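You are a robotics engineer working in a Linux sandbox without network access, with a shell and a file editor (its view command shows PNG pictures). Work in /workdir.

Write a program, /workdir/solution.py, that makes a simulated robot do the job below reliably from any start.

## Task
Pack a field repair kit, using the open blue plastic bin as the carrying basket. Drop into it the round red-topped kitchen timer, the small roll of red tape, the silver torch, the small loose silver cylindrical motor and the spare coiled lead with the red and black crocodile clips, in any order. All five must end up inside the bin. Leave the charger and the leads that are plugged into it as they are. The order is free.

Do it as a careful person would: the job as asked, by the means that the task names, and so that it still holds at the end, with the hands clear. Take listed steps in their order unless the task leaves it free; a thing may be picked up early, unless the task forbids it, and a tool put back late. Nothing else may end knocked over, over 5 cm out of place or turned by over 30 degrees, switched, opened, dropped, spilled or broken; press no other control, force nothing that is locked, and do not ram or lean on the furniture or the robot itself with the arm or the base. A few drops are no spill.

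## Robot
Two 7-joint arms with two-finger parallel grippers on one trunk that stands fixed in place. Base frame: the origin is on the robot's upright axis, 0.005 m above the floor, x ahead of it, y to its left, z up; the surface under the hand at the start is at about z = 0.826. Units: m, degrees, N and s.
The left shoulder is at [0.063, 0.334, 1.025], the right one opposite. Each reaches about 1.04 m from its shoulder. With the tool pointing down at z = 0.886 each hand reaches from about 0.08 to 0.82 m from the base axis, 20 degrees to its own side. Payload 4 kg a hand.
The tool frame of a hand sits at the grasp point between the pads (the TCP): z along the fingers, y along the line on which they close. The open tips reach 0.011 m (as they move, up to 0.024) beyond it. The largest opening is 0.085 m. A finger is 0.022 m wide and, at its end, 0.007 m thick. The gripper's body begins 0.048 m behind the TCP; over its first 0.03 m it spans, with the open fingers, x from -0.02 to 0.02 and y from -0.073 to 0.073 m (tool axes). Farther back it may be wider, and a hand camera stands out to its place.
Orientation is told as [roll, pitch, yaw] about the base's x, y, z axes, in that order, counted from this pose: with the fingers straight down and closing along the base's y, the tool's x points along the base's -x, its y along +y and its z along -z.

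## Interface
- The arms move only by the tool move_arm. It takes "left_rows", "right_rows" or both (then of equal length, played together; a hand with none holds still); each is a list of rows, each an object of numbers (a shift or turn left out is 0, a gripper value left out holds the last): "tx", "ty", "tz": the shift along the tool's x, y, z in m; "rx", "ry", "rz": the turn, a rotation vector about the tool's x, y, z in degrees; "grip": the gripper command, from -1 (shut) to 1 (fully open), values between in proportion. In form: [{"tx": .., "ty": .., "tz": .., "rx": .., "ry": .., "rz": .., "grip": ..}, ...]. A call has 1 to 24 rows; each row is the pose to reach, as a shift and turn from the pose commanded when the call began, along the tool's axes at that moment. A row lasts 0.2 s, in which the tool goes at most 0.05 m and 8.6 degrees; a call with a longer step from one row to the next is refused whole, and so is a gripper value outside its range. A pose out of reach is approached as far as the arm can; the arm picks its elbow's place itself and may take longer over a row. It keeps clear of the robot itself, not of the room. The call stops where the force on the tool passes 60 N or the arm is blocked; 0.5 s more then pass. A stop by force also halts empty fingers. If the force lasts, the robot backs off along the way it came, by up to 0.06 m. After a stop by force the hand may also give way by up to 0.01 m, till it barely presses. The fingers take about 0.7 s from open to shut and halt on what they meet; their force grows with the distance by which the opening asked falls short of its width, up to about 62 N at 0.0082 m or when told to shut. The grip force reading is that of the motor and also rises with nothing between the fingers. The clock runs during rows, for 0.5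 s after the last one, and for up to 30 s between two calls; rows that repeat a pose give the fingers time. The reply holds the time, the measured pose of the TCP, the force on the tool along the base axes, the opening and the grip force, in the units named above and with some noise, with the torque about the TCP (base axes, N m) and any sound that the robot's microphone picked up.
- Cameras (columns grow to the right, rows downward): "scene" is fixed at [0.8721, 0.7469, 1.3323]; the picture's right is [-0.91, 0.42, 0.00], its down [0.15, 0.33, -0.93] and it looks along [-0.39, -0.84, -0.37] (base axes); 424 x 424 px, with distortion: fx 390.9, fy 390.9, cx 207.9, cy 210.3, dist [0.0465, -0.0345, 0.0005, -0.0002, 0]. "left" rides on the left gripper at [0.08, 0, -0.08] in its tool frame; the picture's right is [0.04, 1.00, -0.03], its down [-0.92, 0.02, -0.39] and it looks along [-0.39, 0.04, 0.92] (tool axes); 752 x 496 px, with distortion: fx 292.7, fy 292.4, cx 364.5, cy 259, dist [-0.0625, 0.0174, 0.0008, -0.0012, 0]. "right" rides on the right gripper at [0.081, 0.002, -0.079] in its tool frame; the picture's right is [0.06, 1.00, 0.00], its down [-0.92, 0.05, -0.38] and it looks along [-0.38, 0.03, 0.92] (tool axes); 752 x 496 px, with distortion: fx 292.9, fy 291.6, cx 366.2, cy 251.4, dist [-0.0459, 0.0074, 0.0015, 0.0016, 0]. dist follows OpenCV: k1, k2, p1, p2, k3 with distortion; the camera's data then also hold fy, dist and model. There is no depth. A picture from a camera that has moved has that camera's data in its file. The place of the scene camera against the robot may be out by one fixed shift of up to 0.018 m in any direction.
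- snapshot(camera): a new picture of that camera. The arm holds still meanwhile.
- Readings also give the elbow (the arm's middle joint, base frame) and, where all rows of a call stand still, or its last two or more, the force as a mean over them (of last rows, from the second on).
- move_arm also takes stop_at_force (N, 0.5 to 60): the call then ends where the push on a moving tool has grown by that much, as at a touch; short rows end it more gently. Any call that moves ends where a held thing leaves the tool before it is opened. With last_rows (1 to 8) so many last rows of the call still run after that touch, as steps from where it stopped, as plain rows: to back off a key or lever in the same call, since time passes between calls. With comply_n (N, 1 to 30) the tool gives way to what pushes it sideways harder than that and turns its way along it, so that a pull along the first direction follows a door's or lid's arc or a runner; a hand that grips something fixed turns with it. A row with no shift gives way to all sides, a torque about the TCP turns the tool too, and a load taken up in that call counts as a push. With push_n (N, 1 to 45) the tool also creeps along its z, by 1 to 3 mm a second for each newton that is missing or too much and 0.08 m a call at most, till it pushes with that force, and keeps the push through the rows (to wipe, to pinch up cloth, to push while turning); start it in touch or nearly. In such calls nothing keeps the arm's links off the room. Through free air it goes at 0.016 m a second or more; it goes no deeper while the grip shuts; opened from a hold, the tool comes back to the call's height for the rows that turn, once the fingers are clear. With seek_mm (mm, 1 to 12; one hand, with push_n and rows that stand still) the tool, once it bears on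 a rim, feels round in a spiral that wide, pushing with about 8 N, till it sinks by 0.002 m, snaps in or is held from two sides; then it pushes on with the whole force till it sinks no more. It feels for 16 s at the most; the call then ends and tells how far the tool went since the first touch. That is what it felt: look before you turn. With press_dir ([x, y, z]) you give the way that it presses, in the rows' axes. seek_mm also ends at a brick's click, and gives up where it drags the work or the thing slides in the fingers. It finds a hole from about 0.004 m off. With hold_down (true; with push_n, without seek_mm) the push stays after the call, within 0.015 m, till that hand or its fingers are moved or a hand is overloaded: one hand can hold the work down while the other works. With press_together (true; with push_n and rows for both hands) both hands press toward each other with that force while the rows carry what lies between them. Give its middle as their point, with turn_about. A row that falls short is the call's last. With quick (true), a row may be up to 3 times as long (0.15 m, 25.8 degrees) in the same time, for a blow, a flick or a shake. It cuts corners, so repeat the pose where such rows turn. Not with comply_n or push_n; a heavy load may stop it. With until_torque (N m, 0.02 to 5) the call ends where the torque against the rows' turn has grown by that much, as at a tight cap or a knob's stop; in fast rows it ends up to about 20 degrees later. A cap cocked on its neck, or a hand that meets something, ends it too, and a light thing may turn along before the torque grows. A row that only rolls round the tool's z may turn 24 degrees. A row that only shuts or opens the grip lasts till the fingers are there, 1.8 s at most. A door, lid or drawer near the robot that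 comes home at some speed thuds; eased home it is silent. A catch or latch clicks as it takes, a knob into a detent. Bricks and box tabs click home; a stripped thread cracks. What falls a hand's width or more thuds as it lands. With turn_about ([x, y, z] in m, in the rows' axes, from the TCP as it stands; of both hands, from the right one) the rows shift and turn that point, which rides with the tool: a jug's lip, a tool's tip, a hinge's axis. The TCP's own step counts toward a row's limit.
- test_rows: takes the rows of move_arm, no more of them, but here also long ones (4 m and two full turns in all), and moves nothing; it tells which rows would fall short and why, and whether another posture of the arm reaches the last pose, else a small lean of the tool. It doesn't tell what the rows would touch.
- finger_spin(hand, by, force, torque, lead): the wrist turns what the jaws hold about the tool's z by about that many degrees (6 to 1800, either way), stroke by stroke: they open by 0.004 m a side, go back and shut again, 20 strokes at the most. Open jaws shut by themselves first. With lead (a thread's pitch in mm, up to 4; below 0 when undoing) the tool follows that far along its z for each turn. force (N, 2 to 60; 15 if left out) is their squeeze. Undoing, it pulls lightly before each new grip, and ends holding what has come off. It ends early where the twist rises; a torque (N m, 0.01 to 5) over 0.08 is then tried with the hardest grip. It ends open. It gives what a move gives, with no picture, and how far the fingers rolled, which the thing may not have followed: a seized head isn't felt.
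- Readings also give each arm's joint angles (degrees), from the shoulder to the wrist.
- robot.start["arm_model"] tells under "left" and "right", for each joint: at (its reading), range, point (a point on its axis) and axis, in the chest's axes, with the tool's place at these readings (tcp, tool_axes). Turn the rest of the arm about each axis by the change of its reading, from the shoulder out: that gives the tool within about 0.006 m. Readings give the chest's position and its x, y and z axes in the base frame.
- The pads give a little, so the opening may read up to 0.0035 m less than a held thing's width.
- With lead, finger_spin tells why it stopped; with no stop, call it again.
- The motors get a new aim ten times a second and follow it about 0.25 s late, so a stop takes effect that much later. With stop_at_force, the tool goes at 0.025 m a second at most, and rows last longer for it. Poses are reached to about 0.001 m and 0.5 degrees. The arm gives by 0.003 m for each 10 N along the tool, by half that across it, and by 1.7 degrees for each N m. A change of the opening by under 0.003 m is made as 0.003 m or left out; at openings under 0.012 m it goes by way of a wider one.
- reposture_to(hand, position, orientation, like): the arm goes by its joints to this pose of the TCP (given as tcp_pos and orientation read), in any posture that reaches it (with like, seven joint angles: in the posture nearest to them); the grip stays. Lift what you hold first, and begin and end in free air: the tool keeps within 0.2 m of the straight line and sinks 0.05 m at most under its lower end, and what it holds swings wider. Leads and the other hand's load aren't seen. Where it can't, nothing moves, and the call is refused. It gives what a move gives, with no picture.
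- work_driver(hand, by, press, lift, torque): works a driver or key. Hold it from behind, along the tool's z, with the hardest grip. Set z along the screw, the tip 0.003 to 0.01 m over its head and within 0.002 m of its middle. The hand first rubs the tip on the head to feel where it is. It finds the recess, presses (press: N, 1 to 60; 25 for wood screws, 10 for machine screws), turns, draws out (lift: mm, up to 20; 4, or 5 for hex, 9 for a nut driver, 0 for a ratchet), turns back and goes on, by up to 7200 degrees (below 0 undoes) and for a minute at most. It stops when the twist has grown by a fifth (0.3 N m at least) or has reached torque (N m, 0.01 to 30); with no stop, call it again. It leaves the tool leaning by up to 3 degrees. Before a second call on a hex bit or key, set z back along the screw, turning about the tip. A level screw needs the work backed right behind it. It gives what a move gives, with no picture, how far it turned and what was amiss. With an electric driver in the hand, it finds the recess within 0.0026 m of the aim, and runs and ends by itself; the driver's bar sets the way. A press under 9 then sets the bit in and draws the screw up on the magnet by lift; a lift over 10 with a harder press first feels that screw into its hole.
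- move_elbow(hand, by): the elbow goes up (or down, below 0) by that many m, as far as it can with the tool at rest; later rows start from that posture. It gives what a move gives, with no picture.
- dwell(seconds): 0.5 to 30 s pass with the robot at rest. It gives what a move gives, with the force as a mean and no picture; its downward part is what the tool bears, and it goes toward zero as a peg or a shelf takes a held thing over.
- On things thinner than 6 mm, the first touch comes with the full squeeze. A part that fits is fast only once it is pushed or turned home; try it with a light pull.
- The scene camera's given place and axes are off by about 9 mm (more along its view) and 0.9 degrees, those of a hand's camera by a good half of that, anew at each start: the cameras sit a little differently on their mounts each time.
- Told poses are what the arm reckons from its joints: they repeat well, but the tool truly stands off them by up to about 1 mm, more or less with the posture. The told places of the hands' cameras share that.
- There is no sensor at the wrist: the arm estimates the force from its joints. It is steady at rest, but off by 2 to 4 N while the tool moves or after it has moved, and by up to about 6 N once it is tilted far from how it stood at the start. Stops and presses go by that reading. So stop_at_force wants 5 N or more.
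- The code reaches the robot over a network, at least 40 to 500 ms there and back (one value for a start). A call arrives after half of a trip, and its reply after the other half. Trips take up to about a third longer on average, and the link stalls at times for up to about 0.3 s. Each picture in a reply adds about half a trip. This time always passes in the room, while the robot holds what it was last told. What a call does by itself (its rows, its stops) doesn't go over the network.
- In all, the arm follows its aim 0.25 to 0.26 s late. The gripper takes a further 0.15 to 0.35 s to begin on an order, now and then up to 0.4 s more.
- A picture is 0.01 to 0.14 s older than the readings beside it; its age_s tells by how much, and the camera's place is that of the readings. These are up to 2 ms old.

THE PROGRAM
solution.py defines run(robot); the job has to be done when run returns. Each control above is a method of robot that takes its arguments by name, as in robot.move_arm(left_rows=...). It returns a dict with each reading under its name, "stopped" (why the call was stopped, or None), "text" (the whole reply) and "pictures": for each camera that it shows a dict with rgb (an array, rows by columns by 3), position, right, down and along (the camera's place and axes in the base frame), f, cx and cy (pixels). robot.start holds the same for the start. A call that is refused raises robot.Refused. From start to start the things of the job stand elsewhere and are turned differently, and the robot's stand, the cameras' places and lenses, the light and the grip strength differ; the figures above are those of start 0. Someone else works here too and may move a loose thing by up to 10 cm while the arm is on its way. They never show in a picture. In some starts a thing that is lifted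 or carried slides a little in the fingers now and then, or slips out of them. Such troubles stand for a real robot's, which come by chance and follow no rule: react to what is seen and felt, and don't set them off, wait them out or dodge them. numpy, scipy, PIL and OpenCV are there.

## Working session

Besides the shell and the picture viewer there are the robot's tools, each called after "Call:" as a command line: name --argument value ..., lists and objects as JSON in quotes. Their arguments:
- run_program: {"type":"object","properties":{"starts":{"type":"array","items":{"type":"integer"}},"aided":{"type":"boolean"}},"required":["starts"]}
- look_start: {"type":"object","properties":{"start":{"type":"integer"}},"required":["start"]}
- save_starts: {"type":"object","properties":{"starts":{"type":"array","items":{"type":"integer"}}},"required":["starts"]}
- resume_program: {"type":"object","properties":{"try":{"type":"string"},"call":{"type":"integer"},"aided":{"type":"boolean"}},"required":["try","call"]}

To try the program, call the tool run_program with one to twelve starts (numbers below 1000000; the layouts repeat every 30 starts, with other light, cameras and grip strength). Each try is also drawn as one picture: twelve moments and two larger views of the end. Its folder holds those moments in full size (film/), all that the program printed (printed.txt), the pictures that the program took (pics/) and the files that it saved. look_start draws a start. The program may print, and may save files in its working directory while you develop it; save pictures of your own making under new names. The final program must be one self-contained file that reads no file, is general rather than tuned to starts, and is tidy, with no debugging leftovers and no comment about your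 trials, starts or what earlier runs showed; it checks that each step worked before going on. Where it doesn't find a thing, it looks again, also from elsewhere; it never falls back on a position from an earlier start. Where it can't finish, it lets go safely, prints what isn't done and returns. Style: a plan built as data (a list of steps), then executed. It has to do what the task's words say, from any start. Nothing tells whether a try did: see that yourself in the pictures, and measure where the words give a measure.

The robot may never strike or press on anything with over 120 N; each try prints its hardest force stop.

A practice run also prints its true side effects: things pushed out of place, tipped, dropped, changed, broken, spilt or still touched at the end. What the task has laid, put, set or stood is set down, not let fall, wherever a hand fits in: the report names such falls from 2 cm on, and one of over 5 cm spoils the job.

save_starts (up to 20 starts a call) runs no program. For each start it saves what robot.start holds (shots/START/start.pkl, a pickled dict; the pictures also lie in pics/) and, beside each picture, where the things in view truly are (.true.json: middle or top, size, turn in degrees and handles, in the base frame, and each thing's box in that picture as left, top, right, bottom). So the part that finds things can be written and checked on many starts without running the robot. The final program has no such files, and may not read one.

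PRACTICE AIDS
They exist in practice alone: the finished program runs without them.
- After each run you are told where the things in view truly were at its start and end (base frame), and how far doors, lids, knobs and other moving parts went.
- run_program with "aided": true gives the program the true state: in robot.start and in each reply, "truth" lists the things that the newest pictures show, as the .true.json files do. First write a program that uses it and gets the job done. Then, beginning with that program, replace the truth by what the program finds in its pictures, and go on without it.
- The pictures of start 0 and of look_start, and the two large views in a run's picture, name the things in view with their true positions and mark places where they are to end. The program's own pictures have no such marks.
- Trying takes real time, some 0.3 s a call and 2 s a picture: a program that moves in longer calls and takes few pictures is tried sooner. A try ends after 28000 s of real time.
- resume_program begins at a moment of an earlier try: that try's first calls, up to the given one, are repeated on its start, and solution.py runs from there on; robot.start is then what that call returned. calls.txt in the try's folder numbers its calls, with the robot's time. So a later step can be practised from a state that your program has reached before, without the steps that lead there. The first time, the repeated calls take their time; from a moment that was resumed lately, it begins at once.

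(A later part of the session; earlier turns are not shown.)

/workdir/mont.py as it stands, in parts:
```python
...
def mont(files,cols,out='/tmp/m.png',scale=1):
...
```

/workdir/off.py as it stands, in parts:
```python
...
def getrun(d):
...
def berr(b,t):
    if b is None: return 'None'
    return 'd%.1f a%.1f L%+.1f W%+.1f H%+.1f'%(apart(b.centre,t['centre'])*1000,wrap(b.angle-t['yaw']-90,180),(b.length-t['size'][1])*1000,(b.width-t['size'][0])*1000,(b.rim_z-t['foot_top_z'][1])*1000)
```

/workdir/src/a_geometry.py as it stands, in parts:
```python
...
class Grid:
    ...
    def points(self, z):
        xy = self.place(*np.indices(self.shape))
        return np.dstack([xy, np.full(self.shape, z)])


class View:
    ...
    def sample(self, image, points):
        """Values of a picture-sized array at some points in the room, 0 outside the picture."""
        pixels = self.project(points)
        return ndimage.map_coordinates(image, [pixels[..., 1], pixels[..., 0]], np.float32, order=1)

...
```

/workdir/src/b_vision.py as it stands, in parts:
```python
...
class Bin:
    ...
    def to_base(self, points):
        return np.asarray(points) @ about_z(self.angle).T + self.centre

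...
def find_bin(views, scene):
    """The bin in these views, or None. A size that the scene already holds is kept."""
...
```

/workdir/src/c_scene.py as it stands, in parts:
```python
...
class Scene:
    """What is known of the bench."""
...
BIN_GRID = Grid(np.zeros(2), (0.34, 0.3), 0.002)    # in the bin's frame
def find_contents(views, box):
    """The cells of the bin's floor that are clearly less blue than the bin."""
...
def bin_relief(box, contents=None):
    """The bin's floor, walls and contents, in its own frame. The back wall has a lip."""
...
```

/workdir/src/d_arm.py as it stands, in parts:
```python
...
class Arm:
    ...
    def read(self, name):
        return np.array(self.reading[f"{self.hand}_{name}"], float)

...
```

```bash
cd /workdir; cat src/e_plan.py src/f_job.py src/x_log.py; cat mk.sh off.py
```

```text
# ---------------------------------------------------------------- planning

@cache
def hand_points(*openings):
    return np.vstack([points for opening in openings for _, points in hand_parts(opening)])


def underside(points, cell):
    """The lowest of the points in each cell of a level grid."""
    points = points[np.argsort(points[:, 2])]
    return points[np.unique(np.round(points[:, :2] / cell).astype(int) @ [1000, 1], return_index=True)[1]]


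def plan_view(arm, target, distance, obstacles):
    """The pose from which the hand's camera sees a point most nearly from above, or None."""
    body, obstacles = arm.body(), obstacles.grown(0.02)
    choices = itertools.product((0, 0.04, 0.08, 0.14), range(-120, 121, 30), range(-16, 57, 4))
    for farther, turn, slant in sorted(choices, key=lambda c: 60 * c[0] + abs(c[1]) / 20 + abs(c[2])):
        pose = viewing_pose(target, distance + farther, arm.outward(target) + turn, slant)
        if arm.reaches(pose, pose.moved(0.02 * UP)) and obstacles.overlap(pose.carry(body)).max() < -0.03:
            return pose
    return None


def plan_route(arm, goal, obstacles):
    """Waypoints along the straight line to a pose, rising over what is in the way; a load is kept low."""
    body, obstacles = arm.body(), obstacles.grown(0.025)
    poses = [arm.pose] + arm.line(arm.pose, goal)
    heights = []
    for pose in poses:
        z = pose.point[2] + obstacles.overlap(pose.carry(body)).max() + CLEARANCE
        if arm.load is None or pose is poses[0] or pose is poses[-1]:
            z = max(z, pose.point[2])
        heights.append(next((h for h in z + np.arange(0, 0.2, 0.02) if arm.reaches(pose.at_height(h))), z))
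    heights = np.minimum(np.maximum.accumulate(heights), np.maximum.accumulate(heights[::-1])[::-1])
    if arm.load is not None or np.abs(np.diff(heights)).max() > 0.035:
        heights = ndimage.maximum_filter1d(heights, 3)
    return [pose.at_height(z) for pose, z in zip(poses, heights)] + [goal]


@dataclass
class Grasp:
    pose: Pose
    width: float
    opening: float
    cost: float


def grasp_choices(arm, thing):
    """The grasps of a thing that the arm reaches, costed without regard to what lies round it."""
    for x, y, width, turns, cost in thing.shape.grips:
        width *= thing.scale
        place = at_height(thing.place([x, y]), thing.centre[2] + thing.shape.tip_height)
        for turn, tilt, lean, play in itertools.product(turns, range(-20, 56, 5), (0, -6, 6, -12, 12), (0.022, 0.012)):
            opening = min(width + play, FULL_OPENING)
            pose = Pose(np.zeros(3), thing.angle + turn, tilt, lean)
            tips = pose.carry([[a * 0.011, b * (gap / 2 + 0.007), tip_reach(gap)]
                               for a in (1, -1) for b in (1, -1) for gap in (width, opening)])
            pose = pose.moved(place - at_height((tip_reach(width) - 0.009) * pose.axes[:, 2], tips[:, 2].min()))
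            twist = abs(wrap(pose.heading - arm.outward(place)))
            effort = ((tilt - 10) / 15) ** 2 + abs(lean) / 3 + (twist / 130) ** 2 + 2 * (play < 0.02)
            yield Grasp(pose, width, opening, cost + effort)


def plan_grasp(arm, thing, obstacles):
    """The grasp that keeps best clear of the obstacles, or None if the thing is out of reach."""
    margins = [(obstacles.grown(margin), weight) for margin, weight in ((0.002, 1200), (0.006, 250), (0.014, 60))]
    best = None
    for grasp in sorted(grasp_choices(arm, thing), key=lambda choice: choice.cost):
        if best and grasp.cost > best.cost:
            break
        if arm.reaches(grasp.pose, grasp.pose.moved(0.08 * UP)):
            points = grasp.pose.carry(hand_points(round(grasp.opening, 3)))
            for relief, weight in margins:
                standing = relief.at(points) > thing.centre[2] + 0.004
                grasp.cost += weight * (relief.overlap(points[standing]) + 0.003).max(initial=0)
            if not best or grasp.cost < best.cost:
                best = grasp
    return best


def plan_release(arm, thing, upright, opening, scene):
    """The pose in which to let go of the load: low in the bin, beside its contents and clear of the walls.

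    `upright` is the tool-frame direction that pointed up as the thing was gripped.
    """
    box = scene.bin
    walls, filled = bin_relief(box, []), bin_relief(box, scene.packed.values())
    snug = Relief(walls.grid, np.maximum(walls.grown(0.004).heights, filled.grown(0.002).heights))
    roomy = Relief(walls.grid, np.maximum(walls.grown(0.008).heights, filled.grown(0.004).heights))
    floor = np.array([box.length, box.width]) / 2 - 0.011
    spots = Grid(np.zeros(2), floor, 0.004).points(0.0).reshape(-1, 3)
    hand = hand_points(round(arm.opening, 3), round(opening, 3))
    choices = []
    for heading, tilt, lean in itertools.product(range(0, 360, 10), range(-10, 46, 10), range(-32, 33, 8)):
        pose = Pose(np.zeros(3), heading, tilt, lean)
        tipping = np.degrees(np.arccos(min((pose.axes @ upright)[2], 1))) / thing.shape.most_tipping
        twist = abs(wrap(box.angle + heading - arm.outward(box.centre))) / 150
        if tipping > 1 or twist > 1:
            continue
        load = pose.carry(arm.load)
        low, high, middle = load.min(axis=0), load.max(axis=0), load.mean(axis=0)
        places = spots[((spots + low)[:, :2] > -floor).all(axis=1) & ((spots + high)[:, :2] < floor).all(axis=1)]
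        if not len(places):
            continue
        settled = Rotation.align_vectors([UP], [pose.axes @ upright])[0].apply(load - middle)
        rest = filled.resting(places, underside(settled + middle, 0.006))
        fingers = pose.carry(hand) - 0.004 * UP
        body = underside(np.vstack([load, fingers[fingers[:, 2] < low[2] + box.height]]), 0.005)
        z = snug.resting(places, body)
        fall, support = np.maximum(z - rest, 0), rest + middle[2] + settled[:, 2].min()
        cost = (0.25 * fall + np.maximum(fall - thing.shape.most_fall, 0) + support
                - np.abs(places + middle) @ [0.2, 0.6, 0] + 0.006 * tipping ** 2 + 0.003 * twist ** 2)
        best = np.argsort(cost)[:60]
        cost[best] += 0.5 * np.clip(roomy.resting(places[best], body) - z[best], 0, 0.012)
        choices += [(cost[k], places[k] + z[k] * UP, pose) for k in best]
    for _, place, pose in sorted(choices, key=lambda choice: choice[0]):
        pose = replace(pose, point=box.to_base(place), heading=box.angle + pose.heading)
        if arm.reaches(pose) and arm.reaches(over_rim(arm, pose, box)):
            return pose
    raise Setback("the bin is out of reach")


def over_rim(arm, pose, box):
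    """The pose raised until hand and load are above the bin."""
    return pose.moved((box.rim_z + CLEARANCE - pose.carry(arm.body())[:, 2].min()) * UP)


# ---------------------------------------------------------------- the job

# Where each hand looks from in a survey: x, y to its own side, height against the start, heading, tilt.
SURVEY = [(0.33, 0.30, 0.0, 0, 20), (0.50, 0.26, 0.0, 0, 20), (0.62, 0.30, -0.02, 0, 20),
          (0.62, 0.22, -0.04, 28, 15), (0.62, 0.16, -0.06, 55, 8), (0.70, 0.12, -0.06, -10, 42),
          (0.66, 0.08, -0.05, -32, 25), (0.62, 0.08, -0.06, -60, 10), (0.56, 0.08, -0.06, -88, 5),
          (0.36, 0.04, 0.0, -20, 20)]


class Job:
    """The steps of the plan, and what they have found out so far."""

    def __init__(self, robot):
        self.arms = [Arm(robot, hand) for hand in ("left", "right")]
        self.high = float(np.mean([arm.pose.point[2] for arm in self.arms]))
        self.scene = None
        self.guesses = {}

    # ---- moving and looking

    def home(self, arm):
        return Pose(np.array([0.36, arm.side * 0.56, self.high]), arm.side * 20, 15)

    def park(self, arm):
        if np.linalg.norm(arm.pose.point - self.home(arm).point) > 0.02:
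            arm.go(plan_route(arm, self.home(arm), self.scene.obstacles()))

    def travel(self, arm, goal):
        for other in self.arms:
            if other is not arm:
                self.park(other)
        arm.go(plan_route(arm, goal, self.scene.obstacles()))

    def look_at(self, arm, target, distance):
        pose = plan_view(arm, target, distance, self.scene.obstacles())
        if pose is None:
            raise Setback("there is no place to look from")
        self.travel(arm, pose)
        return arm.look()

    def sweep(self, arm):
        views = []
        for x, y, rise, heading, tilt in SURVEY:
            arm.go([Pose(np.array([x, arm.side * y, self.high + rise]), arm.side * heading, tilt)], step=0.04)
            views.append(arm.look())
        arm.go([self.home(arm)], step=0.04)
        return views

    # ---- steps

    def survey(self):
        for arm in self.arms:
            arm.reposture(self.home(arm))
        views, heights = [], []
        for arm in self.arms:
            own = self.sweep(arm)
            z, misfit = calibrate(own, [arm.mount], rough_bench_height(own[:3], self.high - np.arange(0.2, 0.5, 0.004)))
            heights.append(z)
            views += own
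        for view in views:
            view.mask_hand()
        scene = self.scene = Scene(float(np.mean(heights)))
        scene.bin = find_bin(views, scene) or rough_bin(views, scene)
        scene.mat_corners = find_mat(views, scene)
        for kind in SHAPES:
            self.guesses[kind] = sightings(kind, views, scene)
            scene.things[kind] = self.guesses[kind][0]
        scene.clutter = find_clutter(views, scene, Grid(*BENCH, 0.002))

    def arm_for(self, kind, thing):
        obstacles = self.scene.obstacles(without=kind)
        costs = {}
        for arm in self.arms:
            grasp = plan_grasp(arm, thing, obstacles)
            if grasp:
                costs[arm] = grasp.cost + 3 * apart(thing.centre, arm.shoulder)
        if not costs:
            raise Setback("out of reach")
        return min(costs, key=costs.get)

    def locate(self, kind):
        thing = self.scene.things[kind]
        for _ in range(4):
            arm = self.arm_for(kind, thing)
            view = self.look_at(arm, thing.centre, 0.2 + 0.6 * np.ptp(thing.shape.solid, axis=0).max())
            found = sightings(kind, [view], self.scene, thing.centre, 0.2)
            if not found or found[0].fit < found[0].shape.least_fit:
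                raise Setback("not found")
            moved, thing = apart(found[0].centre, thing.centre), found[0]
            self.scene.things[kind] = thing
            if moved < 0.025:
                return arm, view
        raise Setback("keeps moving")

    def grip(self, arm, kind, view):
        scene, thing = self.scene, self.scene.things[kind]
        clutter = find_clutter([view], scene, Grid(thing.centre, (0.2, 0.2), 0.001))
        grasp = plan_grasp(arm, thing, scene.obstacles(kind, clutter))
        if grasp is None:
            raise Setback("out of reach")
        hover = grasp.pose.moved((np.ptp(thing.body[:, 2]) + 0.04) * UP)
        arm.set_opening(grasp.opening)
        self.travel(arm, hover)
        again = fine_fit(thing.shape, [arm.look()], scene, thing.centre[:2], thing.angle)
        if apart(again.centre, thing.centre) > 0.02 or again.fit < 0.3:
            raise Setback("it has been moved")
        arm.go([grasp.pose.moved(np.ptp(thing.body[:, 2]) * UP + 0.012 * UP)])
        arm.go([grasp.pose], step=0.005, stop_at_force=8)
        arm.set_opening(0)
        if not 0.6 * grasp.width < arm.opening < grasp.width + 0.008:
            raise Setback("the grip missed")
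        arm.load = (thing.body - grasp.pose.point) @ grasp.pose.axes
        del scene.things[kind]
        return thing, grasp

    def deliver(self, arm, kind, thing, grasp):
        scene = self.scene
        arm.go([arm.pose.moved(0.025 * UP)], step=0.01)
        arm.look()
        for _ in range(3):
            opening = min(arm.opening + 0.012, FULL_OPENING)
            pose = plan_release(arm, thing, UP @ grasp.pose.axes, opening, scene)
            above = over_rim(arm, pose, scene.bin)
            self.travel(arm, above)
            box, support = fit_rim(scene.bin, [arm.look()], True, (0.008, 0.004))
            if support.sum() >= 6 and apart(box.centre, scene.bin.centre) < 0.008:
                break
            scene.bin = find_bin([self.look_at(arm, scene.bin.centre, 0.42)], scene) or scene.bin
        self.travel(arm, above) if apart(arm.pose.point, above.point) > 0.005 else 0
        arm.follow([pose], step=0.008, stop_at_force=7)
        body = scene.bin.to_local(arm.pose.carry(arm.load))
        arm.set_opening(opening)
        arm.load = None
        body[:, 2] += bin_relief(scene.bin, scene.packed.values()).overlap(body).max()
        scene.packed[kind] = body
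        arm.go([above], step=0.015)
        arm.set_opening(FULL_OPENING)
        scene.bin = find_bin([self.look_at(arm, scene.bin.centre, 0.36)], scene) or scene.bin

    def pack(self, kind):
        for _ in range(3):
            arm = None
            try:
                arm, view = self.locate(kind)
                thing = self.scene.things[kind]
                thing, grasp = self.grip(arm, kind, view)
                self.deliver(arm, kind, thing, grasp)
                return
            except Setback as setback:
                print(f"{kind}: {setback}")
                if arm:
                    if arm.load is not None:
                        self.scene.things[kind] = replace(thing, centre=at_height(arm.pose.point, self.scene.z))
                    arm.load = None
                    arm.set_opening(min(arm.opening + 0.015, FULL_OPENING))
                    arm.follow([arm.pose.moved(0.08 * UP)])
                    arm.set_opening(FULL_OPENING)


def run(robot):
    job = Job(robot)
    job.survey()
    for kind in ("torch", "timer", "tape", "lead", "motor"):
        job.pack(kind)
    for arm in job.arms:
        job.park(arm)


import pickle as _pk, time as _time, sys as _sys
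_LOG=[];_T={};_EV=[]
_NAMES=dict(timer='kitchen timer',tape='insulating tape',torch='torch',motor='spare flywheel motor',lead='crocodile clip lead',bin='parts bin')
def _where():
    f=_sys._getframe(2);o=[];k=''
    while f:
        if type(f.f_locals.get('self')).__name__=='Job':
            o.append(f.f_code.co_name);k=k or f.f_locals.get('kind','')
        f=f.f_back
    return k+':'+'<'.join(o[:3])
class _Rob:
    def __init__(s,r): s.r=r;s.start=r.start;s.Refused=r.Refused;s.n=0;s.f=open('log.txt','w');s.pos={}
    def __getattr__(s,name):
        def call(**k):
            s.n+=1
            rep=getattr(s.r,name)(**k);s.last=rep
            h='left' if 'left_rows' in k else 'right' if 'right_rows' in k else k.get('hand') or k.get('camera')
            line='%3d %s %s %s'%(s.n,name[:4],h,_where())
            if name!='snapshot':
                line+=' t%.0f p%s o%.4f g%.0f F%s %s'%(rep['t'],np.round(rep[h+'_tcp_pos'],3).tolist(),rep[h+'_opening'],rep[h+'_gripper_force'],np.round(rep[h+'_force'],1).tolist(),'STOP '+str(rep['stopped']) if rep['stopped'] else '')
            for t in rep.get('truth') or []:
                _T[t['name']]=t
                if t['name'] in _NAMES.values():
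                    old=s.pos.get(t['name'])
                    if old is not None and np.linalg.norm(np.array(old)-t['centre'])>.004: line+='\n        ~ %s %s yaw%s tilt%s'%(t['name'],t['centre'],t['yaw'],t['tilt'])
                    if old is None or np.linalg.norm(np.array(old)-t['centre'])>.004: s.pos[t['name']]=t['centre']
            s.f.write(line+'\n');s.f.flush()
            return rep
        return call
_look=Arm.look
def _look2(self):
    v=_look(self)
    _LOG.append(dict(hand=self.hand,tag=_where(),n=self.robot.n,pos=v.told_place,point=self.pose.point,axes=self.pose.axes,opening=self.opening,load=self.load,mount=self.mount,truth=self.robot.last.get('truth'),t=self.reading['t']))
    _pk.dump(_LOG,open('views.pkl','wb'))
    return v
Arm.look=_look2
_R=[]
def _note(*a): _R[0].f.write('    # '+' '.join(map(str,a))+'\n');_R[0].f.flush()
def _th(t): return '(%s a%.0f s%.2f f%.2f)'%(np.round(t.centre[:2],3).tolist(),wrap(t.angle),t.scale,t.fit)
def _po(p): return '(%s h%.0f t%.0f l%.0f)'%(np.round(p.point,3).tolist(),wrap(p.heading),p.tilt,p.lean)
def _bx(b): return b and '(%s a%.1f %.3f %.3f %.3f)'%(np.round(b.centre,3).tolist(),wrap(b.angle),b.length,b.width,b.height)
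def _spy(name,show,skip=()):
    f=globals()[name]
    def g(*a,**k):
        r=f(*a,**k)
        if _sys._getframe(1).f_code.co_name not in skip: _note(name,show(r,*a))
        return r
    globals()[name]=g
_spy('sightings',lambda r,k,*a:k+' '+' '.join(map(_th,r[:3])))
_spy('fine_fit',lambda r,*a:_th(r),('sightings','<listcomp>'))
_spy('plan_grasp',lambda r,a,*x:a.hand+(' %s w%.3f o%.3f c%.1f'%(_po(r.pose),r.width,r.opening,r.cost) if r else ' none'))
_spy('plan_release',lambda r,*a:_po(r))
_spy('find_bin',lambda r,*a:_bx(r))
_spy('fit_rim',lambda r,*a:_bx(r[0])+str(r[1]),('find_bin','<listcomp>'))
_spy('calibrate',lambda r,v,m,z:'%.4f %.5f %s'%(*r,np.round(m[0]*1000,1)))
_run=run
def run(robot):
    _R.append(_Rob(robot));_run(_R[0])
cd /workdir; cat src/[a-w]_*.py src/x_log.py > solution.py
import glob,json,pickle,time,sys,os
exec(''.join(open(f).read() for f in sorted(glob.glob('src/[a-w]_*.py'))))
from dv import load
from mont import mont
np.set_printoptions(precision=4,suppress=True,linewidth=200)
NAMES=dict(timer='kitchen timer',tape='insulating tape',torch='torch',motor='spare flywheel motor',lead='crocodile clip lead',bin='parts bin')
def getrun(d):
    L=pickle.load(open(d+'/views.pkl','rb'))
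    files=sorted((f for f in glob.glob(d+'/pics/*.png') if '/000_' not in f and 'scene' not in f),key=lambda f:int(os.path.basename(f).split('_')[0]))
    V=[];T={}
    for f,l in zip(files,L):
        b=[p for n,p in hand_parts(l['opening']) if n!='camera']+([l['load']] if l['load'] is not None else [])
        v=View(load(f),l['mount'],[p@l['axes'].T+l['point'] for p in b]);assert np.allclose(v.told_place,l['pos'],atol=2e-4),(f,v.told_place,l['pos'])
        v.tag=l['tag'];v.hand=l['hand'];v.file=f;v.log=l
        v.seen={t['name']:t for t in l['truth'] or []}
        T={**T,**v.seen};v.T=T
        V.append(v)
    return V,T
RUNS=sorted(glob.glob('runs/00[56]_*'),key=lambda d:int(d.split('start')[1]))
REF=dict(lead=.08,torch=.178,motor=.036,tape=.061,timer=.064)
OFF=dict(lead=138.5,torch=0,motor=0)
def err(k,th,t):
    c=np.array(t['centre'])
    if k=='motor': c=c+direction(t['yaw'])*.0045*t['size'][0]/REF[k]
    return '%4.1f/%3d/%+3d%%/%.2f'%(apart(th.centre,c)*1000,wrap(th.angle-t['yaw']-OFF[k]) if k in OFF else 0,100*(th.scale*REF[k]/t['size'][0]-1),th.fit)
def berr(b,t):
    if b is None: return 'None'
    return 'd%.1f a%.1f L%+.1f W%+.1f H%+.1f'%(apart(b.centre,t['centre'])*1000,wrap(b.angle-t['yaw']-90,180),(b.length-t['size'][1])*1000,(b.width-t['size'][0])*1000,(b.rim_z-t['foot_top_z'][1])*1000)
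```

```bash
cd /workdir; ls runs; ls runs/008_*start3*; cat runs/008_*start2*/log.txt | cut -c1-200 | sed -n 40,110p; cat sv.py fin.py mont.py dv.py
```

```text
002_start0
003_start0
004_start0
005_start3
005_start4
006_start1
006_start10
006_start11
006_start14
006_start18
006_start19
006_start5
006_start6
006_start7
006_start9
007_start0
007_start1
008_start2
008_start3
008_start4
008_start5
008_start6
008_start7
009_start4
010_start7
calls.txt
film
film.png
log.txt
pics
printed.txt
solution.py
views.pkl
 39 snap right :sweep<survey
 40 move right :sweep<survey t71 p[0.56, -0.08, 1.092] o0.0851 g0 F[0.0, -1.4, -0.2] 
 41 snap right :sweep<survey
 42 move right :sweep<survey t74 p[0.36, -0.04, 1.151] o0.0851 g0 F[1.4, -0.4, 0.6] 
 43 snap right :sweep<survey
 44 move right :sweep<survey t78 p[0.36, -0.56, 1.153] o0.0851 g0 F[-0.3, -1.3, 0.7] 
    # calibrate 0.8241 0.00018 [  4.6   7.5 -12.9   1.8   0.4  -3. ]
    # find_bin ([0.376, -0.196, 0.825] a-84.7 0.248 0.144 0.121)
    # sightings timer ([0.625, 0.15] a-15 s1.03 f0.94) ([0.842, -0.624] a-1 s1.08 f0.67) ([1.028, -0.581] a28 s0.80 f0.53)
    # sightings tape ([0.676, -0.509] a-8 s1.09 f0.78)
    # sightings torch ([0.441, 0.191] a-87 s0.98 f0.73) ([1.056, -0.428] a-95 s0.85 f0.61) ([0.829, 0.704] a-8 s0.87 f0.52)
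    # sightings motor ([0.701, -0.29] a76 s0.97 f0.80) ([0.638, 0.349] a98 s0.98 f0.75) ([0.646, 0.287] a-82 s0.93 f0.71)
    # sightings lead ([0.829, -0.17] a45 s1.04 f0.75) ([0.605, -0.638] a92 s0.85 f0.63) ([0.826, -0.636] a31 s0.99 f0.61)
    # plan_grasp left ([0.441, 0.19, 0.851] h-87 t10 l0) w0.030 o0.052 c0.3
    # plan_grasp right ([0.441, 0.185, 0.851] h93 t10 l0) w0.030 o0.052 c0.1
 45 move left torch:travel<look_at<locate t110 p[0.386, 0.212, 1.035] o0.0851 g0 F[-1.3, -0.2, 0.1] 
 46 snap left torch:look_at<locate<pack
    # sightings torch ([0.44, 0.193] a-86 s0.95 f0.76) ([0.319, 0.272] a-97 s0.80 f0.45) ([0.3, 0.016] a89 s0.80 f0.42)
    # plan_grasp left ([0.441, 0.191, 0.851] h-86 t10 l0) w0.029 o0.051 c0.3
 47 move left torch:grip<pack t113 p[0.386, 0.212, 1.035] o0.0511 g0 F[-1.4, -0.3, 0.2] 
 48 move left torch:travel<grip<pack t116 p[0.441, 0.191, 0.938] o0.0511 g0 F[-3.6, -0.7, -0.7] 
 49 snap left torch:grip<pack
    # fine_fit ([0.44, 0.194] a-86 s0.93 f0.74)
 50 move left torch:grip<pack t118 p[0.44, 0.192, 0.91] o0.0511 g0 F[-3.1, -3.0, 0.3] 
 51 move left torch:grip<pack t121 p[0.441, 0.191, 0.851] o0.0511 g0 F[-3.0, -1.5, 0.4] 
 52 move left torch:grip<pack t123 p[0.441, 0.191, 0.851] o0.0308 g56 F[-2.4, -0.8, 0.5] 
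 53 move left torch:deliver<pack t124 p[0.441, 0.191, 0.875] o0.0308 g56 F[-2.4, -2.5, -2.6] 
        ~ torch [0.441, 0.196, 0.869] yaw-87.0 tilt0
 54 snap left torch:deliver<pack
    # plan_release ([0.379, -0.22, 0.889] h-85 t0 l0)
 55 move left torch:travel<deliver<pack t130 p[0.378, -0.221, 1.011] o0.0308 g56 F[-2.5, -1.3, -0.6] 
        ~ torch [0.379, -0.215, 1.005] yaw-85.0 tilt10
 56 snap left torch:deliver<pack
    # fit_rim ([0.376, -0.198, 0.825] a-84.3 0.248 0.144 0.121)[13 14  3  0]
 57 move left torch:deliver<pack t136 p[0.379, -0.22, 0.889] o0.0308 g56 F[-3.3, -0.6, -2.1] 
        ~ torch [0.379, -0.214, 0.884] yaw-85.0 tilt10
 58 move left torch:deliver<pack t138 p[0.379, -0.22, 0.889] o0.0423 g0 F[-3.5, -0.8, 0.2] 
        ~ torch [0.38, -0.211, 0.849] yaw-86.0 tilt0
 59 move left torch:deliver<pack t141 p[0.379, -0.22, 1.011] o0.0423 g0 F[-1.9, -1.2, 2.1] 
 60 move left torch:deliver<pack t142 p[0.379, -0.22, 1.011] o0.0851 g0 F[-1.9, -1.2, 2.2] 
 61 move left torch:travel<look_at<deliver t145 p[0.346, -0.146, 1.09] o0.0851 g0 F[-1.4, -2.6, -1.0] 
 62 snap left torch:look_at<deliver<pack
    # find_bin ([0.377, -0.197, 0.825] a-84.6 0.248 0.144 0.121)
    # plan_grasp left ([0.624, 0.151, 0.861] h-15 t10 l0) w0.066 o0.085 c0.0
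    # plan_grasp right ([0.624, 0.149, 0.861] h45 t10 l0) w0.066 o0.085 c0.0
 63 move left timer:travel<look_at<locate t150 p[0.568, 0.169, 0.969] o0.0851 g0 F[-3.1, -1.7, -2.3] 
 64 snap left timer:look_at<locate<pack
    # sightings timer ([0.626, 0.15] a3 s1.04 f0.97) ([0.644, 0.237] a40 s0.80 f0.43)
    # plan_grasp left ([0.624, 0.15, 0.861] h-12 t10 l0) w0.066 o0.085 c0.0
 65 move left timer:grip<pack t151 p[0.568, 0.169, 0.969] o0.0851 g0 F[-3.0, -1.7, -2.4] 
 66 move left timer:travel<grip<pack t153 p[0.624, 0.15, 0.966] o0.0851 g0 F[-4.1, -0.7, 0.7] 
 67 snap left timer:grip<pack
    # fine_fit ([0.624, 0.15] a11 s1.05 f0.97)
 68 move left timer:grip<pack t154 p[0.625, 0.15, 0.939] o0.0851 g0 F[-2.0, -1.8, 0.6] 
 69 move left timer:grip<pack t158 p[0.624, 0.15, 0.893] o0.0858 g1 F[-2.7, -1.5, 2.6] STOP stopped in row 12 (left hand): the force on the tool changed by as much as was asked; the commanded pose now
        ~ kitchen timer [0.642, 0.126, 0.842] yaw120.0 tilt0
 70 move left timer:pack t159 p[0.625, 0.15, 0.894] o0.0858 g0 F[-3.1, -1.6, 3.4] 
 71 move left timer:pack t160 p[0.624, 0.15, 0.972] o0.0851 g0 F[-0.6, -0.5, -1.0] 
 72 move left timer:pack t161 p[0.624, 0.15, 0.972] o0.0851 g0 F[-0.5, -0.5, -1.0] 
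    # plan_grasp left ([0.624, 0.15, 0.861] h-12 t10 l0) w0.066 o0.085 c0.0
    # plan_grasp right ([0.624, 0.149, 0.861] h33 t10 l0) w0.066 o0.085 c0.0
 73 move left timer:travel<look_at<locate t164 p[0.569, 0.167, 0.968] o0.0851 g0 F[-0.4, 0.1, -0.5] 
 74 snap left timer:look_at<locate<pack
    # sightings timer ([0.643, 0.125] a7 s1.04 f0.97) ([0.643, 0.237] a19 s0.80 f0.43)
    # plan_grasp left ([0.641, 0.125, 0.861] h-23 t10 l0) w0.066 o0.085 c0.0
    # plan_grasp right ([0.642, 0.124, 0.861] h37 t10 l0) w0.066 o0.085 c0.0
 75 move left timer:travel<look_at<locate t166 p[0.587, 0.145, 0.968] o0.0851 g0 F[-2.4, -1.3, 0.4] 
 76 snap left timer:look_at<locate<pack
    # sightings timer ([0.642, 0.125] a3 s1.04 f0.97) ([0.647, 0.232] a17 s0.80 f0.44)
    # plan_grasp left ([0.641, 0.125, 0.861] h-12 t10 l0) w0.066 o0.085 c0.0
 77 move left timer:grip<pack t167 p[0.587, 0.145, 0.968] o0.0851 g0 F[-2.4, -1.2, 0.5] 
# sv.py run regex cols scale [mask]: show views whose "n tag" matches
exec(open('off.py').read())
import re
o=[]
for d in sys.argv[1].split(','):
  V,T=getrun(glob.glob('runs/'+d)[0])
  for v in V:
    s='%d %s'%(v.log['n'],v.tag)
    if re.search(sys.argv[2],s):
        im=v.rgb.copy()
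        if len(sys.argv)>5: im[cv2.morphologyEx(v.clear.astype(np.uint8),cv2.MORPH_GRADIENT,disc(1))>0]=(255,255,0)
        cv2.putText(im,d[-7:]+' '+s,(4,22),0,.8,(255,255,0),2);o.append(im)
mont(o,int(sys.argv[3]),scale=float(sys.argv[4]))
# last look into the bin of each run
exec(open('off.py').read())
o=[]
for d in sorted(sum((glob.glob('runs/'+a+'*') for a in sys.argv[1].split(',')),[]),key=lambda d:int(d.split('start')[1])):
    L=pickle.load(open(d+'/views.pkl','rb'))
    files=sorted((f for f in glob.glob(d+'/pics/*.png') if '/000_' not in f and 'scene' not in f),key=lambda f:int(os.path.basename(f).split('_')[0]))
    im=cv2.imread(files[-1])[10:370,190:550,::-1].copy();cv2.putText(im,d[5:],(4,18),0,.6,(255,255,0),2);o.append(im)
mont(o,min(len(o),4 if len(o)>6 or len(o)==4 else 3),scale=1)
import sys
from PIL import Image, ImageDraw
def mont(files,cols,out='/tmp/m.png',scale=1):
    ims=[Image.open(f).convert('RGB') if isinstance(f,str) else Image.fromarray(f) for f in files]
    w=int(max(i.width for i in ims)*scale);h=int(max(i.height for i in ims)*scale)
    im=Image.new('RGB',(w*cols,h*((len(ims)+cols-1)//cols)))
    for k,i in enumerate(ims):
        i=i.resize((int(i.width*scale),int(i.height*scale)),Image.LANCZOS)
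        if isinstance(files[k],str): ImageDraw.Draw(i).text((3,3),files[k][-32:],fill=(255,255,0))
        im.paste(i,(w*(k%cols),h*(k//cols)))
    im.save(out)
if __name__=='__main__':
    mont(sys.argv[3:],int(sys.argv[1]),scale=float(sys.argv[2]))
import json,numpy as np,cv2
from PIL import Image
def load(f):
    f=f.replace('.png','').replace('.json','')
    d=json.load(open(f+'.json'))
    for k in ('position','right','down','along','dist'): d[k]=np.array(d[k],float)
    d['rgb']=np.array(Image.open(f+'.png').convert('RGB'))
    return d
def proj(c,P):
    q=(np.asarray(P,float)-c['position'])@np.c_[c['right'],c['down'],c['along']]
    x=q[...,0]/q[...,2];y=q[...,1]/q[...,2];k1,k2,p1,p2,k3=c['dist'];r=x*x+y*y
    g=1+k1*r+k2*r*r
    return np.stack([c['f']*(x*g+2*p1*x*y+p2*(r+2*x*x))+c['cx'],c['fy']*(y*g+p1*(r+2*y*y)+2*p2*x*y)+c['cy']],-1)
def ortho(c,ctr,half,res):
    n=int(2*half/res); a=half-(np.arange(n)+.5)*res
    X,Y=np.meshgrid(ctr[0]+a,ctr[1]+a,indexing='ij')
    uv=proj(c,np.stack([X,Y,np.full_like(X,ctr[2])],-1)).astype(np.float32)
    return cv2.remap(c['rgb'],uv[...,0],uv[...,1],cv2.INTER_CUBIC)
```

View /workdir/start0/pics/000_scene.png

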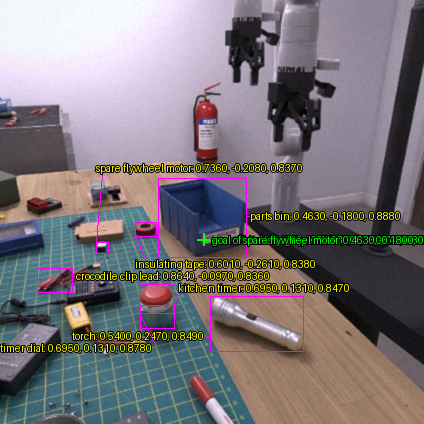

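```bash
cd /workdir; cat > t12.py <<'E'
exec(open('off.py').read())
o=[]
for d in sorted(glob.glob('runs/00[78]_*')):
    V,T=getrun(d)
    S=[v for v in V if 'survey' in v.tag]
    z=S[-1].T['parts bin']['foot_top_z'][0]+0.002
    sc=Scene(z);sc.bin=find_bin(S,sc)
    print(d,berr(sc.bin,S[-1].T['parts bin']))
    if sc.bin is None: continue
    W=[v for v in V if 'look_at<deliver' in v.tag and v.log['load'] is None]
    for v in (W[:4]):
        b=find_bin([v],sc)
        print('  ',v.tag,berr(b,v.T['parts bin']))
        if b is None: continue
        c=find_contents([v],b)
        P=b.to_base(BIN_GRID.points(0.025))
        im=np.dstack([v.sample(v.rgb[...,k],P) for k in range(3)]).astype(np.uint8)
        h=bin_relief(b,c).heights
        hm=cv2.applyColorMap(np.clip(h/0.12*255,0,255).astype(np.uint8),cv2.COLORMAP_JET)[...,::-1]
        s=np.s_[170-68:170+68,150-44:150+44]
        o.append(np.hstack([im[s],hm[s]]))
mont(o,8,scale=1.3)
E
python t12.py
```

```text
runs/007_start0 d2.1 a0.5 L-0.8 W-2.2 H+0.6
   torch:look_at<deliver<pack d1.8 a-0.4 L-0.8 W-2.2 H+0.6
   timer:look_at<deliver<pack d1.7 a-0.4 L-0.8 W-2.2 H+0.6
   tape:look_at<deliver<pack d1.4 a-0.2 L-0.8 W-2.2 H+0.6
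   lead:look_at<deliver<pack d1.4 a-0.3 L-0.8 W-2.2 H+0.6
runs/007_start1 d1.3 a0.4 L-2.7 W-3.3 H+2.5
   torch:look_at<deliver<pack d1.1 a0.1 L-2.7 W-3.3 H+2.5
   timer:look_at<deliver<pack d0.8 a0.1 L-2.7 W-3.3 H+2.5
   tape:look_at<deliver<pack d0.8 a0.1 L-2.7 W-3.3 H+2.5
   lead:look_at<deliver<pack d0.7 a0.1 L-2.7 W-3.3 H+2.5
runs/008_start2 d0.8 a0.3 L-0.9 W-1.7 H-0.6
   torch:look_at<deliver<pack d1.0 a0.4 L-0.9 W-1.7 H-0.6
   timer:look_at<deliver<pack d1.9 a-0.1 L-0.9 W-1.7 H-0.6
   tape:look_at<deliver<pack d1.4 a-0.2 L-0.9 W-1.7 H-0.6
   lead:look_at<deliver<pack d1.6 a-0.2 L-0.9 W-1.7 H-0.6
runs/008_start3 d1.4 a0.2 L+1.2 W-2.3 H+0.2
   torch:look_at<deliver<pack d0.4 a0.3 L+1.2 W-2.3 H+0.2
   timer:look_at<deliver<pack d0.7 a0.3 L+1.2 W-2.3 H+0.2
   tape:look_at<deliver<pack d1.1 a0.3 L+1.2 W-2.3 H+0.2
   motor:look_at<deliver<pack d0.6 a0.3 L+1.2 W-2.3 H+0.2
runs/008_start4 d1.0 a-0.3 L+0.2 W-0.5 H-0.3
   torch:look_at<deliver<pack d1.1 a-0.2 L+0.2 W-0.5 H-0.3
   timer:look_at<deliver<pack d1.0 a0.4 L+0.2 W-0.5 H-0.3
   tape:look_at<deliver<pack d1.2 a0.4 L+0.2 W-0.5 H-0.3
   lead:look_at<deliver<pack d1.2 a0.4 L+0.2 W-0.5 H-0.3
runs/008_start5 d1.9 a0.3 L+1.1 W-1.9 H-1.9
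   torch:look_at<deliver<pack d0.9 a-0.4 L+1.1 W-1.9 H-1.9
   timer:look_at<deliver<pack d0.9 a-0.4 L+1.1 W-1.9 H-1.9
   tape:look_at<deliver<pack d1.3 a-0.3 L+1.1 W-1.9 H-1.9
   lead:look_at<deliver<pack d1.3 a-0.2 L+1.1 W-1.9 H-1.9
runs/008_start6 d1.3 a-0.3 L+2.3 W-1.5 H-0.8
   torch:look_at<deliver<pack d1.1 a-0.3 L+2.3 W-1.5 H-0.8
   timer:look_at<deliver<pack d1.0 a-0.3 L+2.3 W-1.5 H-0.8
   tape:look_at<deliver<pack d0.4 a-0.3 L+2.3 W-1.5 H-0.8
   lead:look_at<deliver<pack d0.3 a-0.3 L+2.3 W-1.5 H-0.8
runs/008_start7 d3.0 a0.2 L-0.6 W-0.4 H+0.1
   torch:look_at<deliver<pack d2.1 a0.4 L-0.6 W-0.4 H+0.1
   timer:look_at<deliver<pack d2.0 a0.4 L-0.6 W-0.4 H+0.1
   tape:look_at<deliver<pack d2.3 a0.5 L-0.6 W-0.4 H+0.1
   motor:look_at<deliver<pack d2.0 a0.5 L-0.6 W-0.4 H+0.1
```

View /tmp/m.png

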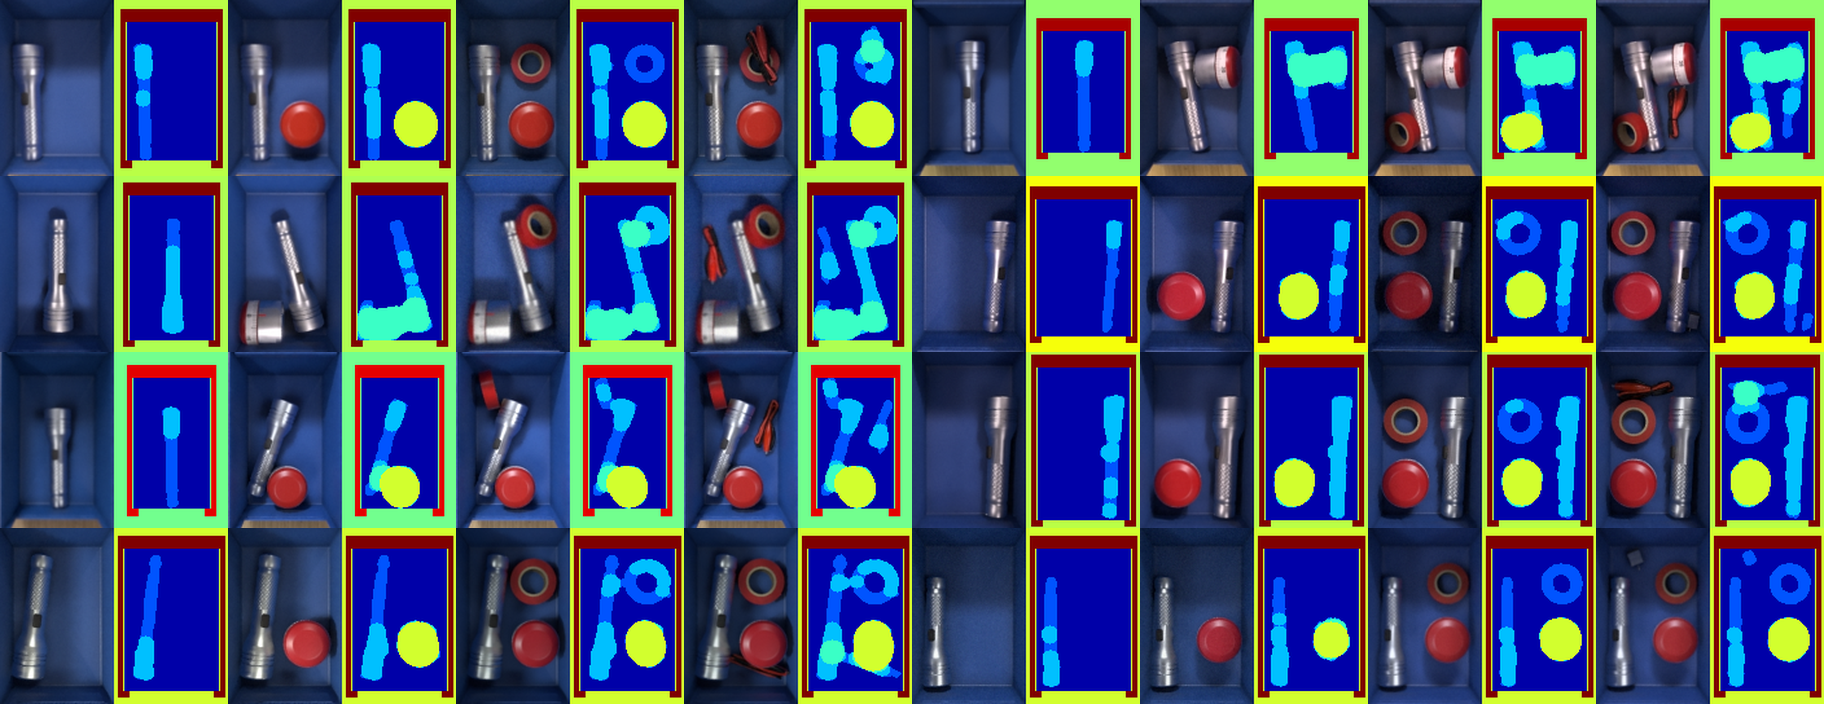

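```bash
cd /workdir; ls shots | sort -n | tr '\n' ' '; cat tab.py; cat t6.py; grep -h "lead:grip<pack\|motor:grip<pack\|tape:grip" runs/00[78]*/log.txt | grep -v " g0 \| g1 " | cut -c1-110
```

```text
0 1 2 3 4 5 6 7 8 9 10 11 12 13 14 15 16 17 18 19 import json,glob,pickle,sys
for s in sorted(int(p.split('/')[1]) for p in glob.glob('shots/*')):
    T={}
    for f in glob.glob(f'shots/{s}/pics/*.true.json'):
        for t in json.load(open(f))['things']: T[t['name']]=t
    d=pickle.load(open(f'shots/{s}/start.pkl','rb'))
    print(s,d['left_tcp_pos'],d['right_tcp_pos'],d['pictures']['scene']['position'])
    for n in sorted(T):
        t=T[n]
        print('   %-22s'%n,t['centre'],t.get('size'),t.get('yaw'),t.get('tilt'),t.get('foot_top_z'),t.get('now',''))
exec(open('off.py').read())
from multiprocessing import Pool
cv2.setNumThreads(1)
def one(d):
    V,T=getrun(d);S=V[:20];T=S[-1].T;z=T['kitchen timer']['foot_top_z'][0]
    sc=Scene(z);sc.bin=find_bin(S,sc) or rough_bin(S,sc);sc.mat_corners=find_mat(S,sc);R={};t0=time.time()
    for k in SHAPES:
        f=sightings(k,S,sc,Grid(*BENCH,.002));t=T[NAMES[k]]
        sp=lambda f,t:([g for g in f if apart(g.centre,t['centre'])<.02 and g.shape is SHAPES[k][0]],[g for g in f if apart(g.centre,t['centre'])>.04])
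        a,b=sp(f,t);r=dict(s=a[0].fit if a else 0,sf=(b[0].fit,np.round(b[0].centre[:2],2)) if b else (0,0),c=[],cf=[0],e=[],m=[0])
        for v in V[20:]:
            if v.tag in NAMES.values() or 'look_at<locate' in v.tag:
                t=v.T[NAMES[k]];mine=v.tag==NAMES[k] or v.tag.startswith(k)
                if mine and r['c']:continue
                if not mine and (k not in('motor','lead','torch') or 'timer' not in v.tag and 'torch' not in v.tag):continue
                f=sightings(k,[v],sc,Grid(v.place,(.25,.25),.002));a,b=sp(f,t)
                if mine:r['c'].append(a[0].fit if a else 0);r['e'].append(err(k,a[0],t) if a else '');r['m']+=[g.fit for g in f if g.shape is not SHAPES[k][0]]
                if b:r['cf'].append(b[0].fit)
        R[k]=r
    return R
D=RUNS+sorted(glob.glob('runs/00[78]_start[02]'))
with Pool(2) as p:RR=p.map(one,D)
f=lambda x:' '.join('%2d'%(100*v) for v in x)
for k in SHAPES:
    print(k,'survey',f(R[k]['s'] for R in RR),'\n   false   ',f(R[k]['sf'][0] for R in RR),max((R[k]['sf'] for R in RR),key=lambda x:x[0])[1],'\n   close   ',f(R[k]['c'][0] if R[k]['c'] else -.01 for R in RR),'\n   false   ',f(max(R[k]['cf']) for R in RR),'\n   ',' '.join(e[:-5] for R in RR for e in R[k]['e']))
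print(f(max(R['lead']['m']) for R in RR))
102 snap right tape:grip<pack
105 move right tape:grip<pack t243 p[0.603, -0.262, 0.854] o0.0592 g60 F[2.6, -1.8, 1.8] 
120 snap right lead:grip<pack
123 move right lead:grip<pack t283 p[0.877, -0.081, 0.856] o0.0367 g62 F[0.3, 0.8, 0.7] 
139 snap right motor:grip<pack
142 move right motor:grip<pack t325 p[0.736, -0.205, 0.856] o0.0221 g62 F[1.3, -0.9, 0.5] 
 88 snap right tape:grip<pack
 91 move right tape:grip<pack t221 p[0.561, -0.415, 0.804] o0.0580 g48 F[-0.2, -1.3, -1.8] 
106 snap right lead:grip<pack
109 move right lead:grip<pack t262 p[0.752, -0.057, 0.806] o0.0340 g48 F[-1.4, -1.2, -1.6] 
126 snap right motor:grip<pack
129 move right motor:grip<pack t309 p[0.586, -0.124, 0.808] o0.0207 g48 F[-1.0, -1.1, -1.0] 
 99 snap right tape:grip<pack
102 move right tape:grip<pack t219 p[0.675, -0.511, 0.846] o0.0640 g55 F[-0.3, -1.6, -0.1] 
117 snap right lead:grip<pack
120 move right lead:grip<pack t257 p[0.847, -0.154, 0.852] o0.0364 g56 F[1.1, -0.3, -0.2] 
136 snap right motor:grip<pack
139 move right motor:grip<pack t298 p[0.701, -0.288, 0.853] o0.0199 g56 F[-0.7, -2.9, 1.3] 
 88 snap right tape:grip<pack
 91 move right tape:grip<pack t207 p[0.672, -0.404, 0.898] o0.0666 g32 F[1.0, 1.4, 5.0] 
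106 snap right lead:grip<pack
114 snap right lead:grip<pack
122 snap right lead:grip<pack
133 snap left motor:grip<pack
136 move left motor:grip<pack t303 p[0.757, -0.099, 0.904] o0.0205 g31 F[1.4, -1.2, 1.7] 
100 snap right tape:grip<pack
103 move right tape:grip<pack t264 p[0.542, -0.45, 0.783] o0.0568 g42 F[-0.2, -0.3, 1.4] 
116 snap right tape:grip<pack
119 move right tape:grip<pack t297 p[0.457, -0.383, 0.782] o0.0575 g43 F[0.3, -0.5, -0.1] 
134 snap right lead:grip<pack
137 move right lead:grip<pack t340 p[0.781, -0.169, 0.787] o0.0332 g43 F[-0.5, -0.9, -0.5] 
152 snap right motor:grip<pack
155 move right motor:grip<pack t382 p[0.691, -0.282, 0.786] o0.0192 g43 F[0.8, -0.8, 0.8] 
 97 snap right tape:grip<pack
100 move right tape:grip<pack t231 p[0.553, -0.489, 0.891] o0.0680 g19 F[0.9, -1.6, 0.3] 
115 snap right lead:grip<pack
118 move right lead:grip<pack t271 p[0.84, -0.154, 0.898] o0.0363 g20 F[-1.2, -1.4, 1.4] 
133 snap right motor:grip<pack
136 move right motor:grip<pack t311 p[0.624, -0.161, 0.898] o0.0208 g20 F[-0.9, -1.8, 0.2] 
 86 snap right tape:grip<pack
 89 move right tape:grip<pack t209 p[0.642, -0.359, 0.883] o0.0707 g94 F[-0.5, 0.3, 3.5] 
105 snap right lead:grip<pack
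108 move right lead:grip<pack t247 p[0.831, 0.009, 0.889] o0.0366 g91 F[1.8, 2.2, 0.1] 
124 snap right motor:grip<pack
127 move right motor:grip<pack t287 p[0.588, -0.043, 0.89] o0.0226 g97 F[-0.6, -2.0, 0.0] 
 88 snap right tape:grip<pack
 91 move right tape:grip<pack t238 p[0.574, -0.341, 0.859] o0.0627 g68 F[0.1, -0.1, 1.7] 
108 snap right lead:grip<pack
111 move right lead:grip<pack t288 p[0.855, -0.128, 0.871] o0.0000 g55 F[1.5, -0.9, 3.8] STOP stopped in row 1
119 snap right lead:grip<pack
122 move right lead:grip<pack t310 p[0.857, -0.15, 0.875] o0.0000 g59 F[-2.2, 0.2, 8.7] 
130 snap right lead:grip<pack
133 move right lead:grip<pack t333 p[0.862, -0.151, 0.875] o0.0000 g52 F[-1.2, -2.0, 1.8] STOP stopped in row 
141 snap right motor:grip<pack
144 move right motor:grip<pack t356 p[0.753, -0.224, 0.866] o0.0194 g68 F[-2.2, -1.7, 0.4] 
```

Call:
save_starts --starts '[30,31,32,33,34,35,36,37,38,39,40,41,42,43,44,45,46,47,48,49]'

```text
shots/30: start.pkl, pics/000_scene.true.json, pics/000_right.true.json, pics/000_left.true.json
shots/31: start.pkl, pics/000_scene.true.json, pics/000_right.true.json, pics/000_left.true.json
shots/32: start.pkl, pics/000_scene.true.json, pics/000_right.true.json, pics/000_left.true.json
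shots/33: start.pkl, pics/000_scene.true.json, pics/000_right.true.json, pics/000_left.true.json
shots/34: start.pkl, pics/000_scene.true.json, pics/000_right.true.json, pics/000_left.true.json
shots/35: start.pkl, pics/000_scene.true.json, pics/000_right.true.json, pics/000_left.true.json
shots/36: start.pkl, pics/000_scene.true.json, pics/000_right.true.json, pics/000_left.true.json
shots/37: start.pkl, pics/000_scene.true.json, pics/000_right.true.json, pics/000_left.true.json
shots/38: start.pkl, pics/000_scene.true.json, pics/000_right.true.json, pics/000_left.true.json
shots/39: start.pkl, pics/000_scene.true.json, pics/000_right.true.json, pics/000_left.true.json
shots/40: start.pkl, pics/000_scene.true.json, pics/000_right.true.json, pics/000_left.true.json
shots/41: start.pkl, pics/000_scene.true.json, pics/000_right.true.json, pics/000_left.true.json
shots/42: start.pkl, pics/000_scene.true.json, pics/000_right.true.json, pics/000_left.true.json
shots/43: start.pkl, pics/000_scene.true.json, pics/000_right.true.json, pics/000_left.true.json
shots/44: start.pkl, pics/000_scene.true.json, pics/000_right.true.json, pics/000_left.true.json
shots/45: start.pkl, pics/000_scene.true.json, pics/000_right.true.json, pics/000_left.true.json
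shots/46: start.pkl, pics/000_scene.true.json, pics/000_right.true.json, pics/000_left.true.json
shots/47: start.pkl, pics/000_scene.true.json, pics/000_right.true.json, pics/000_left.true.json
shots/48: start.pkl, pics/000_scene.true.json, pics/000_right.true.json, pics/000_left.true.json
shots/49: start.pkl, pics/000_scene.true.json, pics/000_right.true.json, pics/000_left.true.json
```

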